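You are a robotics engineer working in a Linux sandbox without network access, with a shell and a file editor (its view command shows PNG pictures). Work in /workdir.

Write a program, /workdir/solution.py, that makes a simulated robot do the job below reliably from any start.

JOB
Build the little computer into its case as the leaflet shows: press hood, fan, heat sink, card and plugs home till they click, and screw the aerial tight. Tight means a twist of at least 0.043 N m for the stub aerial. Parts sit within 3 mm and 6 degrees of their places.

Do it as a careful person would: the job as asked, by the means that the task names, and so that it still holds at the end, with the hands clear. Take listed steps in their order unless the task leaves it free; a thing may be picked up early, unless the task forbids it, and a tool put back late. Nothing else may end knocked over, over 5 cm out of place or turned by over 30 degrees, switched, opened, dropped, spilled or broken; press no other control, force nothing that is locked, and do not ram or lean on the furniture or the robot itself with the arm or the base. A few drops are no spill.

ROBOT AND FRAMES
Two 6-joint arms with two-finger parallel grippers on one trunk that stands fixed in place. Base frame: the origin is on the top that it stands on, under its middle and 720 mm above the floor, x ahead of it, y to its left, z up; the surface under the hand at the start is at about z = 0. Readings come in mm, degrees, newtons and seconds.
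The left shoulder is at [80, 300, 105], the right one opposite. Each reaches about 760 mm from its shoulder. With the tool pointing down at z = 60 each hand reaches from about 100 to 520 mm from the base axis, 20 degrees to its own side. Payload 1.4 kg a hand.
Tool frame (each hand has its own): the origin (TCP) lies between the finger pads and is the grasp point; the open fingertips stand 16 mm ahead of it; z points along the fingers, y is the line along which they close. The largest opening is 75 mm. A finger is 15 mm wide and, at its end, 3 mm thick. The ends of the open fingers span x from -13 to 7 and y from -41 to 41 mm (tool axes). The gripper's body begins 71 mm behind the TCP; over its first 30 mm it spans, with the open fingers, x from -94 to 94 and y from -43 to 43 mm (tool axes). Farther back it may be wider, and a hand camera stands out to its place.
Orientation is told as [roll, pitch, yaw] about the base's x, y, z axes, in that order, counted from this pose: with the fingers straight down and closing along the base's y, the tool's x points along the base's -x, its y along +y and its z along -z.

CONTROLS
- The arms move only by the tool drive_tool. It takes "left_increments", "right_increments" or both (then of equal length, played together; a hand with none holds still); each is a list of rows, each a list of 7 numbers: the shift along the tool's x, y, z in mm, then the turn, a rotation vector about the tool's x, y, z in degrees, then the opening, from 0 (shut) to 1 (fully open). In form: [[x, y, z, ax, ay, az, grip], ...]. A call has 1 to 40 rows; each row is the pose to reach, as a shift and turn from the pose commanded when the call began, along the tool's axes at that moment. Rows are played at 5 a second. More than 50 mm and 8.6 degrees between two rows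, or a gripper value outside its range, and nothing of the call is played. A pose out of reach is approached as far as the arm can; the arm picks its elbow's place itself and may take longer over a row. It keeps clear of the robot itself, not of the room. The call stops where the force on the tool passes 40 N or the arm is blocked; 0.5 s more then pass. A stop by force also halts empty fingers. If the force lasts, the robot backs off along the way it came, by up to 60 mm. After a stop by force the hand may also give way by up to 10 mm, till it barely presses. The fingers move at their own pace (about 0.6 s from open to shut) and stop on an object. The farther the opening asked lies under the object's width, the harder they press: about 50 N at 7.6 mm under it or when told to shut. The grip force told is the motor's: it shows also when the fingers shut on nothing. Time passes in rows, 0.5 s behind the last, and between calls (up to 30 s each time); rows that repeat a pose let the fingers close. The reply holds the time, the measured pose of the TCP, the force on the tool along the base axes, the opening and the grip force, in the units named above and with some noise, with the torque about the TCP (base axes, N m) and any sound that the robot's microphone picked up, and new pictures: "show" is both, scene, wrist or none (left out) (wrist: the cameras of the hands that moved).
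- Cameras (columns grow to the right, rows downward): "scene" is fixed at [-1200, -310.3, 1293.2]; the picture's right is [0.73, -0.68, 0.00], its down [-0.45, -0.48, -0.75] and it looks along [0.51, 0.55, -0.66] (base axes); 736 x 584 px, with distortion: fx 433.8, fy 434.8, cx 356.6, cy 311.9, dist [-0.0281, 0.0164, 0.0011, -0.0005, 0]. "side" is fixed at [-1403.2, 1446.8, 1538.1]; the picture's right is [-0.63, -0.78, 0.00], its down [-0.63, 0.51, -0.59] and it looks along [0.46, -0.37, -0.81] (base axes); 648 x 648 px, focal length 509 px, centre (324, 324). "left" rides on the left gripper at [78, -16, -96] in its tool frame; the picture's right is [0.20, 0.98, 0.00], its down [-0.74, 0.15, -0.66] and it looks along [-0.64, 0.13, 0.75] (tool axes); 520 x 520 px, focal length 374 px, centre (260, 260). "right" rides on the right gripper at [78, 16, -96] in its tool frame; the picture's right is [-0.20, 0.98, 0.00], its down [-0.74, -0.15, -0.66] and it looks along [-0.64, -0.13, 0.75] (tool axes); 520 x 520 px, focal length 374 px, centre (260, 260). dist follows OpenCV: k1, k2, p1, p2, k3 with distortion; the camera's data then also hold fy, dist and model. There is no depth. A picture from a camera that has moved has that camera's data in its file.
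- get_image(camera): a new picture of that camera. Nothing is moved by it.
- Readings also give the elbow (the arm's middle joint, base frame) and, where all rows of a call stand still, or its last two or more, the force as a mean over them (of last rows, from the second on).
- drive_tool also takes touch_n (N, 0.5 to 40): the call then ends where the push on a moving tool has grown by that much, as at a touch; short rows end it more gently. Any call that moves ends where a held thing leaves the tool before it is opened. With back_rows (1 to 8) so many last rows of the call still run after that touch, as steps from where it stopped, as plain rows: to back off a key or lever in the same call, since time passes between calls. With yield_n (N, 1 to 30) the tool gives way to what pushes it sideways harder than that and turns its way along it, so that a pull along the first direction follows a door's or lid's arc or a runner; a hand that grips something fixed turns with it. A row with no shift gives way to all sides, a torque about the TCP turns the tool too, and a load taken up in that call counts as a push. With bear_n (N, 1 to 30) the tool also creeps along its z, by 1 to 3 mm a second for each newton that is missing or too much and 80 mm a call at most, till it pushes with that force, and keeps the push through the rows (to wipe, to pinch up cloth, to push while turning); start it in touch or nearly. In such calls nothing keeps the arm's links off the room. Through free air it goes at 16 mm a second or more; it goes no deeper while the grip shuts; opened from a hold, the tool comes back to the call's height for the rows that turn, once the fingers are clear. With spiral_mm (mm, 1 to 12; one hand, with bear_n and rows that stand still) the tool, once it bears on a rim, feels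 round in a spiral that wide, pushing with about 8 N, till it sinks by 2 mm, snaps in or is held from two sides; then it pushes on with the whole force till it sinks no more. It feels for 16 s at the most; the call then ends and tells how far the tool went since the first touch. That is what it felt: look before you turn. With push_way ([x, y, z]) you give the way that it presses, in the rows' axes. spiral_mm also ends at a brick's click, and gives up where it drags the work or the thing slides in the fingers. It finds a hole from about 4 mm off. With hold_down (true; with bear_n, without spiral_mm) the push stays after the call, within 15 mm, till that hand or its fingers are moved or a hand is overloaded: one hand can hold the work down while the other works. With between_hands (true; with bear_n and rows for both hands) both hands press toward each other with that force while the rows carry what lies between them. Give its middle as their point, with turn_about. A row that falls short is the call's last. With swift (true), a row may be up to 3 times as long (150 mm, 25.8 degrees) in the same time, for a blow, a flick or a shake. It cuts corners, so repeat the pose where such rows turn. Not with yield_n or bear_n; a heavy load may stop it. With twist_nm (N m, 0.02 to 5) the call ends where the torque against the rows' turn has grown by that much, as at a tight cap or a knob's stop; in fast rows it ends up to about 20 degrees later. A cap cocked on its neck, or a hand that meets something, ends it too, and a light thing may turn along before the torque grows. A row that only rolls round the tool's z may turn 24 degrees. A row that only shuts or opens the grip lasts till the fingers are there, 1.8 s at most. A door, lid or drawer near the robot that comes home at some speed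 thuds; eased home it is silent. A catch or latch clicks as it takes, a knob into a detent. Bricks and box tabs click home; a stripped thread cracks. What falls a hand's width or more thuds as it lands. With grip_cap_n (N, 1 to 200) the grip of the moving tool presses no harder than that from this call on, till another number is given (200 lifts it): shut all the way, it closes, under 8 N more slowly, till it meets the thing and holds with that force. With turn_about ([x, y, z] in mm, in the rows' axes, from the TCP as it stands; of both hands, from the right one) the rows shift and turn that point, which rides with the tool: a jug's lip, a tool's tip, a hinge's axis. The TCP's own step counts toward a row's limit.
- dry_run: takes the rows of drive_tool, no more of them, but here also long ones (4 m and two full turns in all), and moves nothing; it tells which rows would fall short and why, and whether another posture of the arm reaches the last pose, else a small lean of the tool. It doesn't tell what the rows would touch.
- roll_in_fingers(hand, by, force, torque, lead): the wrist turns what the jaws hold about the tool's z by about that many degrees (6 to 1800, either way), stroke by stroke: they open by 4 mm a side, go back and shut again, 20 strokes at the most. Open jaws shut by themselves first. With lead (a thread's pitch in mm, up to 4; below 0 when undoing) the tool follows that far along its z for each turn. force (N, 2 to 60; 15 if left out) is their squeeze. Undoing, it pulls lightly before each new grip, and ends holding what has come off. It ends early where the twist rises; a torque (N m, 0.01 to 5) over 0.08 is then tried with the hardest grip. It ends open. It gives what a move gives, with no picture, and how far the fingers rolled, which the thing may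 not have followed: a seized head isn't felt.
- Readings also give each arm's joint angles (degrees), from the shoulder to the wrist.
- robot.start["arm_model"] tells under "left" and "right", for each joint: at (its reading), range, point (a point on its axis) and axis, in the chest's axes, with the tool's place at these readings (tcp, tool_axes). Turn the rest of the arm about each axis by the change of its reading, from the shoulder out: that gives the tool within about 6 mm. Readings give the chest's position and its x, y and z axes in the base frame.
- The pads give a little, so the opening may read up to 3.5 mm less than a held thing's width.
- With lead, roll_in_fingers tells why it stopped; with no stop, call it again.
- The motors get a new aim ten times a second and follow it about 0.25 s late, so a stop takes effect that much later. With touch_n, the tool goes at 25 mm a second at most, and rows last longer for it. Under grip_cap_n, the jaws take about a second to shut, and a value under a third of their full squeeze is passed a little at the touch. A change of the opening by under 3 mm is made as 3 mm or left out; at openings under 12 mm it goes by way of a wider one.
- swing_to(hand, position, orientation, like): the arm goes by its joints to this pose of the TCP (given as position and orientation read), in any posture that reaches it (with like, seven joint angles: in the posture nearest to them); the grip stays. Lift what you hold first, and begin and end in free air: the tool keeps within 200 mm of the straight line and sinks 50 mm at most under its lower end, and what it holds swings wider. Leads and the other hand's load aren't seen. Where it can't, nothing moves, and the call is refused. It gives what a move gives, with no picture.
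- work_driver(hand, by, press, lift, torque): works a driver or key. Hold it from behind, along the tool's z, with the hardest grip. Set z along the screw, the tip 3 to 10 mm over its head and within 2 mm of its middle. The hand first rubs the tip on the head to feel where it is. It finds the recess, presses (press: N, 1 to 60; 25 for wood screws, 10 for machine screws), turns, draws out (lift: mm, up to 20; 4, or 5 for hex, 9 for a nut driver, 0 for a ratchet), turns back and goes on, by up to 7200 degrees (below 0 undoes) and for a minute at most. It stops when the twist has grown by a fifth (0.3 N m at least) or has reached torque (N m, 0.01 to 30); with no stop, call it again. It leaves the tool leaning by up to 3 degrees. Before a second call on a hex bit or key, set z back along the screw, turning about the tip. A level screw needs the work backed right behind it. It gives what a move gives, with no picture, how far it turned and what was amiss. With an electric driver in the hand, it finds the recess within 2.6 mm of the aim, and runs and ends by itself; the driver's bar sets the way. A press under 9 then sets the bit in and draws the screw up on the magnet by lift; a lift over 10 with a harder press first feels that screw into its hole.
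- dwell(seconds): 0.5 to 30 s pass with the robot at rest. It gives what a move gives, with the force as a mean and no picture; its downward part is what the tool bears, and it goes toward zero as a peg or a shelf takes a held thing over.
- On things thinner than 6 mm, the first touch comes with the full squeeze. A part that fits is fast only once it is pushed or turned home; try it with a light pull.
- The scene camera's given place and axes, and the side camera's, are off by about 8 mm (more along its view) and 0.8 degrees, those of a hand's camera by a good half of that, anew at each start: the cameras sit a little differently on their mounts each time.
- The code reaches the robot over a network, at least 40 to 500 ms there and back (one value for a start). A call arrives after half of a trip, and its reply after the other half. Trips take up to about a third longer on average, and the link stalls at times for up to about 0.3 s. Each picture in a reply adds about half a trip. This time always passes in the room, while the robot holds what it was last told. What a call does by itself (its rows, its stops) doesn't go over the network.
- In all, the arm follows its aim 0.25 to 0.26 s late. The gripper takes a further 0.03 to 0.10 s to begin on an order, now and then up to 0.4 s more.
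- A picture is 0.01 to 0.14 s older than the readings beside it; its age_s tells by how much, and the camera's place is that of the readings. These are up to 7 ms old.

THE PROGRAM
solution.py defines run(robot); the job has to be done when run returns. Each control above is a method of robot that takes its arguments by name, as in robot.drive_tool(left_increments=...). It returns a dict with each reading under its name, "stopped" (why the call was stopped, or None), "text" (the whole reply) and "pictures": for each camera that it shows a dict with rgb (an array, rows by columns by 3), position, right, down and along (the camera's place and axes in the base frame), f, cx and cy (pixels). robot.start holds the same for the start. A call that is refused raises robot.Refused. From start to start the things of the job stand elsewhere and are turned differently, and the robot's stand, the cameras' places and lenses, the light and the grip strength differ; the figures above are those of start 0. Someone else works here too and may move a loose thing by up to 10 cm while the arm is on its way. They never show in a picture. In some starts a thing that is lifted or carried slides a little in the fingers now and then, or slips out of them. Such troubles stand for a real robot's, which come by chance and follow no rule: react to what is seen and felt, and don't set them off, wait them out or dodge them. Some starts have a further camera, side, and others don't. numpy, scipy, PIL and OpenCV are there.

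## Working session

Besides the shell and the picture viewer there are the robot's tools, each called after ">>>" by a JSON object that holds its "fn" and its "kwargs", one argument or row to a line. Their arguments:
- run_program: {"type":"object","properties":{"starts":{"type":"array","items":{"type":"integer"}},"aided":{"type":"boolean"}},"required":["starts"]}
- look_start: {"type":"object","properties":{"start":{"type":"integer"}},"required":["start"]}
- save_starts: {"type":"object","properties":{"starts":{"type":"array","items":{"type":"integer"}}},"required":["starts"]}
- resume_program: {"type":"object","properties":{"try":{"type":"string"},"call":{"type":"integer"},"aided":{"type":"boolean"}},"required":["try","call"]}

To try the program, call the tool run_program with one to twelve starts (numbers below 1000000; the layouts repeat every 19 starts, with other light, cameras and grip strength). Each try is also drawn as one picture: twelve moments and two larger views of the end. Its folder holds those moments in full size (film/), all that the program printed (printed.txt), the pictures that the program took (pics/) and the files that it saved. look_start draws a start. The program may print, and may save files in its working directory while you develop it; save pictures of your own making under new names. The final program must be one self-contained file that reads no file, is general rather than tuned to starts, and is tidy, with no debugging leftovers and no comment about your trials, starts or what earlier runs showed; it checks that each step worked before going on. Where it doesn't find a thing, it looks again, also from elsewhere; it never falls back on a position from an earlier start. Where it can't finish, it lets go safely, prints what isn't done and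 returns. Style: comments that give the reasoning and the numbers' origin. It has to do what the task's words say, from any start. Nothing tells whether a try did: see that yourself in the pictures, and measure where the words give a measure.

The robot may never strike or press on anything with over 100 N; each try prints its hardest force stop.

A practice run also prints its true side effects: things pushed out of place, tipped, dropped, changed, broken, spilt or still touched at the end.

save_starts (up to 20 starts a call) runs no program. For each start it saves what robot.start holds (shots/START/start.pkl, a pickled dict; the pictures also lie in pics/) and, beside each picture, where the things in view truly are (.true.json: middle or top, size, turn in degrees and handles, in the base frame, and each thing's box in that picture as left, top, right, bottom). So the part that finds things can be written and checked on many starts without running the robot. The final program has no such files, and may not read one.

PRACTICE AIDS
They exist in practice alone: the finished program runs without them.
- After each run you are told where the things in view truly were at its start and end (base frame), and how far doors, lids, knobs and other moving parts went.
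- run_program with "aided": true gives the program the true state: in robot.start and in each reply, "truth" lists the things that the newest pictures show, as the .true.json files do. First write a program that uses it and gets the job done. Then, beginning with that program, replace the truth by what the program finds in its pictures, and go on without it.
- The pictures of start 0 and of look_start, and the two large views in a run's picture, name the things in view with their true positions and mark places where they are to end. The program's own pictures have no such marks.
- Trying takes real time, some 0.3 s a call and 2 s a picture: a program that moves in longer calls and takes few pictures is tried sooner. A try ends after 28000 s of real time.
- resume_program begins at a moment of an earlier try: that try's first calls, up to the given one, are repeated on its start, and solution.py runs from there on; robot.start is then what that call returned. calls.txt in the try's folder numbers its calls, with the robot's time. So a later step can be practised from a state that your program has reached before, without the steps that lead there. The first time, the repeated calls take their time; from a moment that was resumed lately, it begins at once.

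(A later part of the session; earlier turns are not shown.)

>>> {"fn": "run_program", "kwargs": {
  "starts": [19,21,23,24,28,30],
  "aided": true
}}

```text
start 19: the program ran to its end; ended at 305 s after 102 calls; force stops 0; side effects: pc aerial is still touched; picture: runs/015_start19/film.png
truly, at the start (base frame, mm): case base middle [347.0, 18.0, 12.0], turned -91.0 degrees; computer board middle [77.0, 140.0, 9.0], turned 129.0 degrees; heat sink middle [415.0, 247.0, 9.0], turned -121.0 degrees; servo card middle [214.0, 29.0, 13.0], turned 20.0 degrees; case hood middle [297.0, 203.0, 22.0], turned 93.0 degrees; cooling fan middle [159.0, -54.0, 8.0], turned -70.0 degrees; stub aerial middle [311.0, -218.0, 58.0], turned -99.0 degrees; trackball receiver middle [272.0, -209.0, 37.0], turned -99.0 degrees; memory stick middle [281.0, -154.0, 41.0], turned -99.0 degrees; wrist rest middle [307.0, 430.0, 12.0], turned 0.0 degrees; plug holder middle [296.0, -185.0, 11.0], turned -99.0 degrees; small dish middle [232.0, 345.0, 11.0], turned -90.0 degrees; trackball ball middle [221.0, -330.0, 25.0], turned 10.0 degrees; small dish middle [221.0, -330.0, 11.0], turned -92.0 degrees; leaflet middle [533.0, -109.0, 118.0], turned -90.0 degrees; key cap middle [347.0, 520.0, 8.0], turned -90.0 degrees
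truly, at the end (base frame, mm): case base middle [347.0, 18.0, 12.0], turned -90.0 degrees; computer board middle [346.0, 18.0, 25.0], turned -91.0 degrees; heat sink middle [338.0, 36.0, 27.0], turned -91.0 degrees; servo card middle [365.0, 32.0, 30.0], turned -92.0 degrees; case hood middle [347.0, 18.0, 32.0], turned -91.0 degrees; cooling fan middle [339.0, 36.0, 56.0], turned -1.0 degrees; stub aerial middle [361.0, -10.0, 100.0], turned -90.0 degrees; trackball receiver middle [272.0, -207.0, 37.0], turned -98.0 degrees; memory stick middle [280.0, -152.0, 41.0], turned -98.0 degrees; small dish middle [232.0, 345.0, 11.0], turned -90.0 degrees; wrist rest middle [307.0, 430.0, 12.0], turned 0.0 degrees; leaflet middle [533.0, -109.0, 118.0], turned -90.0 degrees; plug holder middle [296.0, -182.0, 11.0], turned -98.0 degrees; key cap middle [347.0, 520.0, 8.0], turned -90.0 degrees; switch board middle [222.0, 545.0, 7.0], turned -90.0 degrees; key switch middle [287.0, 590.0, 11.0], turned -90.0 degrees
board l 16 0 [-0.4 -0.1  0.1]; heat sink l 22 0 [0.1 0.  0. ]; card l 4.7 0 [-0.1 -0.  -0. ]; hood l 58.7 0 [0.  0.1 0. ]; fan l 34 90 [0.1 0.1 0. ]; trouble the aerial does not go in

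start 21: the program ran to its end; ended at 246 s after 106 calls; force stops 0; side effects: pc fan is still touched; picture: runs/015_start21/film.png
truly, at the start (base frame, mm): case base middle [305.0, 17.0, 12.0], turned -1.0 degrees; computer board middle [170.0, 184.0, 9.0], turned -71.0 degrees; heat sink middle [117.0, 58.0, 9.0], turned -34.0 degrees; servo card middle [350.0, -176.0, 13.0], turned 155.0 degrees; case hood middle [450.0, 308.0, 22.0], turned 88.0 degrees; cooling fan middle [216.0, -222.0, 8.0], turned -62.0 degrees; stub aerial middle [255.0, -139.0, 58.0], turned -85.0 degrees; trackball receiver middle [215.0, -141.0, 37.0], turned -85.0 degrees; memory stick middle [210.0, -85.0, 41.0], turned -85.0 degrees; trackball ball middle [347.0, -312.0, 25.0], turned -2.0 degrees; small dish middle [347.0, -312.0, 11.0], turned -104.0 degrees; small dish middle [232.0, 395.0, 11.0], turned -90.0 degrees; wrist rest middle [307.0, 480.0, 12.0], turned 0.0 degrees; plug holder middle [233.0, -111.0, 11.0], turned -85.0 degrees; key cap middle [347.0, 570.0, 8.0], turned -90.0 degrees; key switch middle [287.0, 585.0, 11.0], turned -90.0 degrees
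truly, at the end (base frame, mm): case base middle [305.0, 17.0, 12.0], turned -1.0 degrees; computer board middle [305.0, 17.0, 25.0], turned -1.0 degrees; heat sink middle [287.0, 9.0, 27.0], turned -1.0 degrees; case hood middle [305.0, 17.0, 32.0], turned -1.0 degrees; cooling fan middle [287.0, 5.0, 64.0], turned 89.0 degrees; stub aerial middle [255.0, -139.0, 58.0], turned -85.0 degrees; trackball receiver middle [215.0, -141.0, 37.0], turned -85.0 degrees; memory stick middle [210.0, -85.0, 41.0], turned -85.0 degrees; plug holder middle [233.0, -111.0, 11.0], turned -85.0 degrees; small dish middle [232.0, 395.0, 11.0], turned -90.0 degrees; wrist rest middle [307.0, 480.0, 12.0], turned 0.0 degrees; key switch middle [287.0, 585.0, 11.0], turned -90.0 degrees; key cap middle [347.0, 570.0, 8.0], turned -90.0 degrees; switch board middle [222.0, 595.0, 7.0], turned -90.0 degrees; leaflet middle [589.0, 7.0, 118.0], turned -96.0 degrees; key switch middle [287.0, 640.0, 11.0], turned -90.0 degrees
board l 25.7 0 [0.3 0.2 0.1]; heat sink l 22 0 [ 0.2 -0.2  0.1]; card r 33 180 [ 0.1  0.  -0. ]; hood l 58.7 0 [-0.   0.1  0.1]; trouble the fan does not go in

start 23: the program ran to its end; ended at 578 s after 201 calls; force stops 0; side effects: pc stick is still touched; picture: runs/015_start23/film.png
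truly, at the start (base frame, mm): case base middle [152.0, -57.0, 12.0], turned 107.0 degrees; computer board middle [205.0, 189.0, 9.0], turned 73.0 degrees; heat sink middle [318.0, 150.0, 9.0], turned -54.0 degrees; servo card middle [314.0, 73.0, 13.0], turned 52.0 degrees; case hood middle [390.0, 264.0, 22.0], turned 69.0 degrees; cooling fan middle [335.0, -31.0, 8.0], turned 18.0 degrees; stub aerial middle [325.0, -169.0, 58.0], turned -96.0 degrees; trackball receiver middle [285.0, -162.0, 37.0], turned -96.0 degrees; memory stick middle [291.0, -107.0, 41.0], turned -96.0 degrees; trackball ball middle [337.0, -336.0, 25.0], turned -6.0 degrees; small dish middle [337.0, -336.0, 11.0], turned -108.0 degrees; wrist rest middle [307.0, 380.0, 12.0], turned 0.0 degrees; small dish middle [232.0, 295.0, 11.0], turned -90.0 degrees; key cap middle [347.0, 470.0, 8.0], turned -90.0 degrees; leaflet middle [548.0, -141.0, 118.0], turned -79.0 degrees; plug holder middle [308.0, -137.0, 11.0], turned -96.0 degrees
truly, at the end (base frame, mm): case base middle [153.0, -57.0, 12.0], turned 107.0 degrees; computer board middle [153.0, -57.0, 25.0], turned 107.0 degrees; servo card middle [139.0, -76.0, 31.0], turned -73.0 degrees; case hood middle [153.0, -57.0, 32.0], turned 107.0 degrees; cooling fan middle [165.0, -72.0, 56.0], turned 17.0 degrees; stub aerial middle [128.0, -37.0, 71.0], turned 166.0 degrees; trackball receiver middle [146.0, -36.0, 45.0], turned 107.0 degrees; memory stick middle [162.0, -32.0, 77.0], turned -73.0 degrees; wrist rest middle [307.0, 380.0, 12.0], turned 0.0 degrees; small dish middle [232.0, 295.0, 11.0], turned -90.0 degrees; plug holder middle [310.0, -136.0, 11.0], turned -96.0 degrees; key cap middle [347.0, 470.0, 8.0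], turned -90.0 degrees; switch board middle [222.0, 495.0, 7.0], turned -90.0 degrees; key cap middle [347.0, 535.0, 8.0], turned -90.0 degrees; resin ball middle [427.0, 535.0, 33.0], turned -90.0 degrees; ball rest middle [427.0, 535.0, 6.0], turned -90.0 degrees
board l 16 0 [-0.1 -0.2  0.1]; heat sink l 22 180 [-0.1  0.1 -0. ]; card l 4.7 180 [-0.   0.2  0. ]; hood l 58.7 0 [-0.2 -0.2  0.1]; fan l 34 270 [0.1 0.  0. ]; aerial r 10.8 60 [0.1 0.3 3. ]; screw r 1280; receiver r 18 0 [0. 0. 0.]; trouble the stick does not go in

start 24: the program ran to its end; ended at 94 s after 40 calls; force stops 0; side effects: none; picture: runs/015_start24/film.png
truly, at the start (base frame, mm): case base middle [301.0, -321.0, 12.0], turned 83.0 degrees; computer board middle [354.0, -171.0, 9.0], turned 49.0 degrees; heat sink middle [132.0, -152.0, 9.0], turned 59.0 degrees; servo card middle [144.0, -402.0, 13.0], turned 165.0 degrees; case hood middle [444.0, -30.0, 22.0], turned 84.0 degrees; cooling fan middle [203.0, -253.0, 8.0], turned 54.0 degrees; stub aerial middle [207.0, -561.0, 58.0], turned -76.0 degrees; trackball receiver middle [168.0, -568.0, 37.0], turned -76.0 degrees; memory stick middle [154.0, -514.0, 41.0], turned -76.0 degrees; resin ball middle [427.0, 235.0, 33.0], turned -90.0 degrees; ball rest middle [427.0, 235.0, 6.0], turned -90.0 degrees; key cap middle [347.0, 235.0, 8.0], turned -90.0 degrees; trackball base middle [311.0, 380.0, 36.0], turned -90.0 degrees; key switch middle [287.0, 240.0, 11.0], turned -90.0 degrees; leaflet middle [549.0, -361.0, 118.0], turned -88.0 degrees; key cap middle [347.0, 170.0, 8.0], turned -90.0 degrees
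truly, at the end (base frame, mm): case base middle [301.0, -321.0, 12.0], turned 83.0 degrees; computer board middle [301.0, -321.0, 25.0], turned 83.0 degrees; heat sink middle [306.0, -339.0, 27.0], turned 83.0 degrees; servo card middle [144.0, -402.0, 13.0], turned 165.0 degrees; case hood middle [444.0, -30.0, 22.0], turned 84.0 degrees; cooling fan middle [203.0, -253.0, 8.0], turned 54.0 degrees; stub aerial middle [207.0, -561.0, 58.0], turned -76.0 degrees; trackball receiver middle [168.0, -568.0, 37.0], turned -76.0 degrees; memory stick middle [154.0, -514.0, 41.0], turned -76.0 degrees; plug holder middle [180.0, -536.0, 11.0], turned -76.0 degrees; trackball base middle [311.0, 380.0, 36.0], turned -90.0 degrees; key switch middle [287.0, 240.0, 11.0], turned -90.0 degrees; key cap middle [347.0, 235.0, 8.0], turned -90.0 degrees; wheel sensor middle [285.0, 525.0, 27.0], turned -90.0 degrees; wheel sensor middle [229.0, 525.0, 27.0], turned -90.0 degrees; switch board middle [222.0, 195.0, 7.0], turned -90.0 degrees
board r 16 0 [-0.2  0.3  0. ]; heat sink r 22 0 [0.1 0.1 0. ]; trouble the right arm was stopped: out of reach
refind card [144.0, -402.0, 13.0]
trouble the right arm was stopped: out of reach
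trouble the right arm was stopped: out of reach

start 28: the program ran to its end; ended at 234 s after 89 calls; force stops 0; side effects: pc fan is still touched; picture: runs/015_start28/film.png
truly, at the start (base frame, mm): case base middle [180.0, 9.0, 12.0], turned -42.0 degrees; computer board middle [172.0, 179.0, 9.0], turned 79.0 degrees; heat sink middle [52.0, 65.0, 9.0], turned 24.0 degrees; servo card middle [252.0, -247.0, 13.0], turned -63.0 degrees; case hood middle [296.0, 217.0, 22.0], turned -4.0 degrees; cooling fan middle [20.0, -105.0, 8.0], turned 93.0 degrees; stub aerial middle [247.0, -190.0, 58.0], turned -82.0 degrees; trackball receiver middle [207.0, -193.0, 37.0], turned -82.0 degrees; memory stick middle [199.0, -138.0, 41.0], turned -82.0 degrees; leaflet middle [481.0, -100.0, 118.0], turned -90.0 degrees; wrist rest middle [257.0, 430.0, 12.0], turned 0.0 degrees; trackball ball middle [194.0, -348.0, 25.0], turned 26.0 degrees; small dish middle [194.0, -348.0, 11.0], turned -76.0 degrees; small dish middle [182.0, 345.0, 11.0], turned -90.0 degrees; plug holder middle [223.0, -163.0, 11.0], turned -82.0 degrees; key cap middle [297.0, 520.0, 8.0], turned -90.0 degrees
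truly, at the end (base frame, mm): case base middle [180.0, 9.0, 12.0], turned -42.0 degrees; computer board middle [180.0, 9.0, 25.0], turned -42.0 degrees; heat sink middle [162.0, 15.0, 27.0], turned -132.0 degrees; servo card middle [183.0, 33.0, 30.0], turned 138.0 degrees; case hood middle [180.0, 9.0, 32.0], turned -42.0 degrees; cooling fan middle [161.0, 19.0, 66.0], turned 138.0 degrees; stub aerial middle [247.0, -190.0, 58.0], turned -82.0 degrees; trackball receiver middle [207.0, -193.0, 37.0], turned -82.0 degrees; memory stick middle [199.0, -138.0, 41.0], turned -82.0 degrees; trackball ball middle [194.0, -348.0, 25.0], turned 26.0 degrees; small dish middle [194.0, -348.0, 11.0], turned -76.0 degrees; plug holder middle [223.0, -163.0, 11.0], turned -82.0 degrees; small dish middle [182.0, 345.0, 11.0], turned -90.0 degrees; leaflet middle [481.0, -100.0, 118.0], turned -90.0 degrees; wrist rest middle [257.0, 430.0, 12.0], turned 0.0 degrees
board l 16 0 [-0.3  0.2  0. ]; heat sink r 22 270 [0.4 0.1 0. ]; card r 4.7 180 [-0.3 -0.  -0.1]; hood l 58.7 0 [-0.1  0.5  0.1]; trouble the fan does not go in

start 30: the program ran to its end; ended at 488 s after 196 calls; force stops 0; side effects: none; picture: runs/015_start30/film.png
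truly, at the start (base frame, mm): case base middle [335.0, -60.0, 12.0], turned -104.0 degrees; computer board middle [201.0, 185.0, 9.0], turned 132.0 degrees; heat sink middle [343.0, -186.0, 9.0], turned -29.0 degrees; servo card middle [188.0, 16.0, 13.0], turned -5.0 degrees; case hood middle [433.0, 284.0, 22.0], turned 34.0 degrees; cooling fan middle [218.0, -334.0, 8.0], turned -129.0 degrees; stub aerial middle [187.0, -178.0, 58.0], turned -111.0 degrees; trackball receiver middle [151.0, -161.0, 37.0], turned -111.0 degrees; memory stick middle [171.0, -109.0, 41.0], turned -111.0 degrees; trackball ball middle [384.0, -302.0, 25.0], turned 27.0 degrees; small dish middle [384.0, -302.0, 11.0], turned -75.0 degrees; wrist rest middle [307.0, 380.0, 12.0], turned 0.0 degrees; small dish middle [232.0, 295.0, 11.0], turned -90.0 degrees; key cap middle [347.0, 470.0, 8.0], turned -90.0 degrees; key switch middle [287.0, 485.0, 11.0], turned -90.0 degrees; resin ball middle [427.0, 535.0, 33.0], turned -90.0 degrees
truly, at the end (base frame, mm): case base middle [335.0, -60.0, 12.0], turned -104.0 degrees; computer board middle [335.0, -60.0, 25.0], turned -103.0 degrees; heat sink middle [331.0, -41.0, 27.0], turned 77.0 degrees; servo card middle [357.0, -51.0, 31.0], turned 76.0 degrees; case hood middle [335.0, -60.0, 32.0], turned -104.0 degrees; cooling fan middle [332.0, -41.0, 56.0], turned -104.0 degrees; stub aerial middle [347.0, -90.0, 71.0], turned 107.0 degrees; trackball receiver middle [330.0, -82.0, 45.0], turned -104.0 degrees; memory stick middle [313.0, -78.0, 49.0], turned 77.0 degrees; wrist rest middle [307.0, 380.0, 12.0], turned 0.0 degrees; small dish middle [232.0, 295.0, 11.0], turned -90.0 degrees; plug holder middle [180.0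, -142.0, 11.0], turned -111.0 degrees; key cap middle [347.0, 470.0, 8.0], turned -90.0 degrees; switch board middle [222.0, 495.0, 7.0], turned -90.0 degrees; trackball ball middle [384.0, -302.0, 25.0], turned 27.0 degrees; small dish middle [384.0, -302.0, 11.0], turned -75.0 degrees
board l 16 0 [ 0.1 -0.1  0. ]; heat sink r 22 180 [ 0.1 -0.   0. ]; card r 4.7 180 [ 0.1 -0.1  0. ]; hood l 58.7 0 [0.2 0.1 0.2]; fan r 34 0 [0.  0.2 0.1]; aerial r 10.8 210 [0.2 0.2 3. ]; screw r 1280; receiver r 8.5 0 [-0.2  0.5  0.1]; stick r 18 180 [-0.2 -0.8  0.4];
```

```bash
cd /workdir; ls; wc -l src/* dev/*.py; cat solution.py
```

```text
dev
pics
runs
shots
solution.py
src
start0
    91 src/p0_head.py
   227 src/p1_shapes.py
   160 src/p2_vision.py
   274 src/p3_arm.py
   232 src/p4_cell.py
   245 src/p6_job.py
    96 dev/arm0.py
    53 dev/ba.py
     3 dev/build.py
    18 dev/crops.py
     5 dev/ed.py
    59 dev/fing.py
    92 dev/hooks.py
    20 dev/kerr.py
    36 dev/kerr2.py
    42 dev/kin.py
    17 dev/lag.py
    28 dev/m1.py
  1229 dev/main.py
    85 dev/pm.py
    20 dev/rec.py
     9 dev/rp.py
   229 dev/shape.py
    12 dev/sheet.py
    23 dev/stiff.py
    23 dev/viz.py
  3328 total
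import sys; sys.path.insert(0,'/workdir/dev')
from hooks import *
def run(robot):
    quiet(); robot=Log(robot); job=Job(robot); install(job); B=job.belief
    aided_survey(job); save(job,'survey')
    try:
        for name in ('board','heat sink','card','hood','fan','aerial','receiver','stick'):
            if name=='fan' and 'hood' not in job.seated: continue
            if not do(job,name,180 if name=='stick' else 0 if name=='receiver' else None) and name=='board': return
    except Trouble as t: say('trouble',t)
```

```bash
cd /workdir; cat src/p0_head.py src/p1_shapes.py
```

```text
"""Build the little computer into its case, in the leaflet's order.

The arms' readings are off by millimetres and degrees, far more than the parts' chamfers allow.
So everything is done by sight: edge models of the parts are fitted to the hand cameras' pictures,
and one Kalman filter turns these fits into the places of the parts and the errors of the arms.
A part is lined up over its place in one picture with that place, pressed home, and looked at again.
Lengths are in mm and angles in degrees throughout.
"""
import functools
import itertools
from dataclasses import dataclass

import cv2
import numpy as np

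cv2.setNumThreads(1)


class Trouble(Exception):
    """A step that did not work; the message says what was seen or felt."""


# ---------------------------------------------------------------------------------------------
# Rigid motions, as 4 x 4 matrices. A small one is also a 6-vector: shift, then rotation vector.

def pose(shift=(0, 0, 0), turn=(0, 0, 0)):
    m = np.eye(4)
    m[:3, :3] = cv2.Rodrigues(np.radians(np.array(turn, float)))[0]
    m[:3, 3] = shift
    return m


def frame(axes, origin):
    """A pose from axes (as columns) that were told with rounding."""
    u, _, v = np.linalg.svd(axes)
    m = pose(origin)
    m[:3, :3] = u @ v
    return m


def flat(x=0.0, y=0.0, z=0.0, yaw=0.0):
    return pose((x, y, z), (0, 0, yaw))


def inv(m):
    out = np.eye(4)
    out[:3, :3] = m[:3, :3].T
    out[:3, 3] = -m[:3, :3].T @ m[:3, 3]
    return out


def step(d):
    return pose(d[:3], d[3:])


def diff(a, b):
    """The 6-vector d, in the axes of a, with a @ step(d) = b."""
    m = inv(a) @ b
    return np.concatenate([m[:3, 3], np.degrees(cv2.Rodrigues(m[:3, :3])[0].ravel())])


def adjoint(m):
    """Carries a small motion from the frame m into the frame that m is given in."""
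    out = np.zeros((6, 6))
    out[:3, :3] = out[3:, 3:] = m[:3, :3]
    out[:3, 3:] = np.radians(np.cross(m[:3, 3], m[:3, :3].T).T)
    return out


def carry(m, points):
    return points @ m[:3, :3].T + m[:3, 3]


def norm(v):
    return np.linalg.norm(v, axis=-1)


def unit(v):
    return v / np.maximum(norm(v), 1e-12)[..., None]


def wrap(angle):
    return (angle + 180) % 360 - 180


def tilt_of(m):
    return np.degrees(np.arccos(np.clip(m[2, 2], -1, 1)))


DOWN = pose(turn=(0, 180, 0))  # the tool at roll, pitch and yaw 0
WIDEST = 75.0  # the opening at grip 1


# ---------------------------------------------------------------------------------------------
# Shapes: edges to look for, and convex solids that hide edges and stand in the hand's way.

CORNERS = ((1, 1), (-1, 1), (-1, -1), (1, -1))


def oblong(width, depth, radius=0.0):
    """A rectangle's outline, anticlockwise, with rounded corners if there is a radius."""
    if not radius:
        return np.multiply(CORNERS, (width / 2, depth / 2))
    arcs = np.pi / 2 * (np.arange(4)[:, None] + np.linspace(0, 1, 4))
    centres = oblong(width - 2 * radius, depth - 2 * radius)[:, None]
    return (centres + radius * np.stack([np.cos(arcs), np.sin(arcs)], -1)).reshape(-1, 2)


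def circle(diameter, sides=16, turn=0.0):
    angles = np.radians(turn + 360 * np.arange(sides) / sides)
    return diameter / 2 * np.c_[np.cos(angles), np.sin(angles)]


def level(outline, at, z):
    return np.c_[outline + at, np.full(len(outline), z)]


class Shape:
    def __init__(self):
        self.edges, self.solids = [], []

    def edge(self, start, end, face, other_face, weight=1.0):
        columns = np.broadcast_arrays(*map(np.atleast_2d, (start, end, face, other_face)))
        self.edges.append(np.c_[np.hstack(columns), np.full(len(columns[0]), weight)])

    def hull(self, rings, foot=True, solid=True, edges=True, hollow=False, weight=1.0):
        """A convex body through a stack of rings, or with hollow a hole of that form."""
        after = [np.roll(ring, -1, 0) for ring in rings]
        sides = [unit(np.cross(after[i + 1] - rings[i], rings[i + 1] - after[i])) for i in range(len(rings) - 1)]
        bottom, top = (unit(np.cross(rings[i], after[i]).sum(0)) for i in (0, -1))
        faces = [-bottom] + [-side if hollow else side for side in sides] + [top]
        if edges:
            for i in range(0 if foot else 1, len(rings)):
                self.edge(rings[i], after[i], faces[i], faces[i + 1], weight)
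        if edges and not hollow:
            for low, high, side in zip(rings, rings[1:], sides):
                self.edge(low, high, side, np.roll(side, 1, 0), weight)
        if solid and not hollow:
            points, normals = np.concatenate(rings), np.concatenate(sides + [[-bottom, top]])
            middle = (points.max(0) + points.min(0)) / 2
            self.solids.append((normals, (points @ normals.T).max(0), middle, norm(points - middle).max()))
        return self

    def loft(self, at, levels, **how):
        return self.hull([level(outline, at, z) for z, outline in levels], **how)

    def prism(self, at, outline, low, high, **how):
        return self.loft(at, [(low, outline), (high, outline)], **how)

    def turned(self, at, profile, **how):
        return self.loft(at, [(z, circle(diameter)) for z, diameter in profile], **how)

    def mark(self, at, outline, z, weight=1.0):
        """An outline that shows on a level face: print, or the mouth of a hole."""
        ring = level(outline, at, z)
        self.edge(ring, np.roll(ring, -1, 0), (0, 0, 1), (0, 0, 0), weight)
        return self

    def done(self, spacing=1.0):
        """Cuts the edges into samples."""
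        edges = np.concatenate(self.edges)
        lengths = norm(edges[:, 3:6] - edges[:, :3])
        counts = np.maximum(np.round(lengths / spacing), 1).astype(int)
        part = np.concatenate([(np.arange(n) + 0.5) / n for n in counts])
        start, end, self.face, self.other_face, weight = np.split(np.repeat(edges, counts, 0), [3, 6, 9, 12], 1)
        self.points, self.way = start + (end - start) * part[:, None], unit(end - start)
        self.length, self.weight = np.repeat(lengths / counts, counts), weight[:, 0]
        # A crease of 45 degrees or more shows by itself, a softer one only on the outline.
        self.sharp = (self.face * self.other_face).sum(1) < 0.72
        self.low, self.high = self.points.min(0), self.points.max(0)
        self.middle, self.radius = (self.low + self.high) / 2, norm(self.high - self.low) / 2
        # One sample for each 4 mm cube is enough to tell how near two shapes come.
        self.sparse = self.points[np.unique(np.round(self.points / 4), axis=0, return_index=True)[1]]
        return self

    def hides(self, eye, points, grow=-0.08):
        """Which of the points lie behind or inside a solid, seen from the eye."""
        hidden = np.zeros(len(points), bool)
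        rays = points - eye
        ranges = norm(rays)
        for normals, offsets, middle, radius in self.solids:
            along = rays @ (middle - eye) / ranges
            near = ((middle - eye) ** 2).sum() - along ** 2 < (radius + 1 + grow) ** 2
            k = np.flatnonzero(near & ~hidden & (along - radius < ranges))
            if len(k):
                rate = rays[k] @ normals.T + 1e-12
                cut = (offsets + grow - normals @ eye) / rate
                hidden[k] = np.where(rate < 0, cut, 0).max(1) < np.minimum(np.where(rate > 0, cut, 1).min(1), 1)
        return hidden

    def distance(self, points, most):
        """How near the points come to a solid (never too much), counted up to most."""
        for normals, offsets, middle, radius in self.solids:
            near = points[norm(points - middle) < radius + most]
            if len(near):
                most = min(most, (near @ normals.T - offsets).max(1).min())
        return most


def gap(a, at_a, b, at_b, most):
    """The room between two placed shapes, counted up to most."""
    b_in_a = inv(at_a) @ at_b
    if norm(carry(b_in_a, b.middle) - a.middle) > a.radius + b.radius + most:
        return most
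    return b.distance(carry(inv(b_in_a), a.sparse), a.distance(carry(b_in_a, b.sparse), most))


# The sizes below were measured in close pictures from several sides, to about 0.1 mm. Each part's
# origin is under its middle; put together, all have the base's axes, with its FRONT mark at -y.

def base_shape():
    s = Shape().prism((0, 0), oblong(149.1, 99.6, 7.4), 2.7, 10)
    s.prism((3.4, 0), oblong(57, 30), 10, 15.9, foot=False)
    for a, b in CORNERS:
        s.turned((39 * a, 23.5 * b), [(10, 7.8), (15.9, 7.8)])
        s.turned((39 * a, 23.5 * b), [(15.9, 3.9), (21.2, 3.9), (23, 1.7)], foot=False)
    for a in (1, -1):
        s.turned((53 * a, 16 * a), [(10, 6), (15.6, 6), (19, 2.6)])
        s.mark((26.3 * a, 0), np.array([[0, -45.7], [4, -35], [-4, -35]]), 10, weight=2)
    return s.done()


def board_shape():
    s = Shape().prism((0, 0), oblong(88, 56, 2.1), 0, 1.9)
    for a, b in CORNERS:
        s.mark((39 * a, 23.5 * b), circle(5), 1.9)
    s.loft((-18, -8), [(1.9, oblong(13.8, 13.8)), (4.8, oblong(13.8, 13.8)), (6, oblong(12.2, 12.2))])
    s.loft((-14, 19), [(1.9, oblong(27.9, 3.3)), (7, oblong(27.9, 3.3)), (8, oblong(27, 1.6))])
    for y in (0, -17):
        s.prism((22.05, y), oblong(16, 8.7), 1.9, 15.3)
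    s.prism((26, 18), circle(8.8, 6, 30), 1.9, 8.7)
    s.turned((26, 18), [(8.7, 5), (15.2, 5), (16.9, 3.1)], foot=False)
    s.turned((3.1, -20.9), [(1.9, 5.8), (9.6, 5.8)])
    s.prism((-39.9, 0), oblong(7.7, 9.8), 1.9, 5.4)
    s.prism((3.9, -2.1), oblong(8.2, 11.8), 1.9, 3.2, foot=False)
    return s.done()


def sink_shape():
    s = Shape().prism((0, 0), oblong(22, 22), 0, 6)
    for at in itertools.product(4.8 * np.arange(-2, 3), repeat=2):
        s.prism(at, oblong(3, 3), 6, 18, foot=False)
    return s.done()


def card_shape():
    s = Shape().prism((0, 0), oblong(33, 7.9), 0, 8).prism((0, 0), oblong(33, 2), 8, 24.8)
    for x in (-8.1, 8.1):
        s.prism((x, 0), oblong(9.9, 4.7), 11.9, 20.8)
    return s.done(0.7)


def hood_shape():
    s = Shape().prism((0, 0), oblong(117.7, 58.7, 3), 35.2, 37.8, solid=False)
    s.prism((24, 0), oblong(28, 51), 35.2, 37.8, hollow=True)
    for at, size in (((-24, 0), (68, 58.7)), ((48, 0), (20, 58.7)), ((24, 27.4), (30, 3.8)), ((24, -27.4), (30, 3.8))):
        s.prism(at, oblong(*size), 35.2, 37.8, edges=False)  # the roof round the window
    s.mark((-18, -8), circle(25, 32), 37.8)
    for a, b in CORNERS:
        s.turned((-18 + 13 * a, -8 + 13 * b), [(37.8, 2.9), (43, 2.9), (43.8, 1.4)])
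    for a in (1, -1):
        s.prism((57.2 * a, 0), oblong(3.6, 58.2), 9.5, 35.2, foot=False)
        s.prism((53.1 * a, 0), oblong(12, 58.5), 0, 9.5)
    return s.done()


def fan_shape():
    s = Shape().prism((0, 0), oblong(34, 34, 2), 0, 14.9, solid=False)
    s.prism((0, 0), oblong(34, 34, 2), 0, 13.4, edges=False)
    for a, b in CORNERS:
        s.mark((13 * a, 13 * b), circle(3.8), 14.9)
    return s.mark((0, 0), circle(21.5, 32), 14.9).mark((0, 0), circle(9.9, 24), 13.5).done()


def aerial_shape():
    s = Shape().turned((0, 0), [(0, 10.6), (8, 10.6)])
    for profile in ([(8, 10.8), (50.6, 10.8)], [(50.6, 10.8), (57, 7.8)], [(57, 7.8), (90, 6.3), (92, 4.4)]):
        s.turned((0, 0), profile, foot=False)
    return s.done()


def plug_shape(height):
    s = Shape().prism((0, 0), oblong(12, 4.5), 0, 12.4, weight=0.5)
    rounded = [(height - 2 + 2 * np.sin(a), oblong(14 + 4 * np.cos(a), 4.5 + 4 * np.cos(a), 2 * np.cos(a) + 0.05))
               for a in np.radians([0, 30, 60, 90])]
    return s.loft((0, 0), [(12.4, oblong(18, 8.5, 2))] + rounded).done()


def holder_shape():
    s = Shape().prism((0, 0), oblong(110, 80), 0, 11.8)
    for x in (-28, 28):
        s.prism((x, -20), oblong(21.7, 14.3), 11.8, 22)
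    return s.done()


@functools.lru_cache(40)
def hand_shape(opening):
    """The fingers at this opening, with their carriages and the gripper's body behind them."""
    def section(z, side):
        back = (16 - z) / 72
        inner, outer = 3.6 * back - 0.35, np.interp(-z, [-16, 11, 56], [2.84, 7.3, 25.3])
        front, rear = 4.8 + 1.24 * back, -7.8 - 62.6 * back
        ring = np.array([[front, inner, z], [front, outer, z], [rear, inner + 2, z], [rear, inner, z]])
        ring[:, 1] = side * (ring[:, 1] + opening / 2)
        return ring[::side]

    s = Shape()
    for side in (1, -1):
        s.hull([section(-11, side), section(16, side)], foot=False)
        s.hull([section(-56, side), section(-11, side)], edges=False)
        low, high = section(-50, side), section(-11, side)
        faces = unit(np.cross(np.roll(high, -1, 0) - low, high - np.roll(low, -1, 0)))
        s.edge(low, high, faces, np.roll(faces, 1, 0))
    # Weight 0: these only hide things and take up room. The body's size is the data sheet's.
    s.prism((-39, 0), oblong(110, opening + 76), -75, -54, weight=0)
    s.prism((-39, 0), oblong(110, 100), -190, -75, weight=0)
    s.prism((78, 0), oblong(40, 70), -125, -73, solid=False, weight=0)
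    return s.done(1.5)
```

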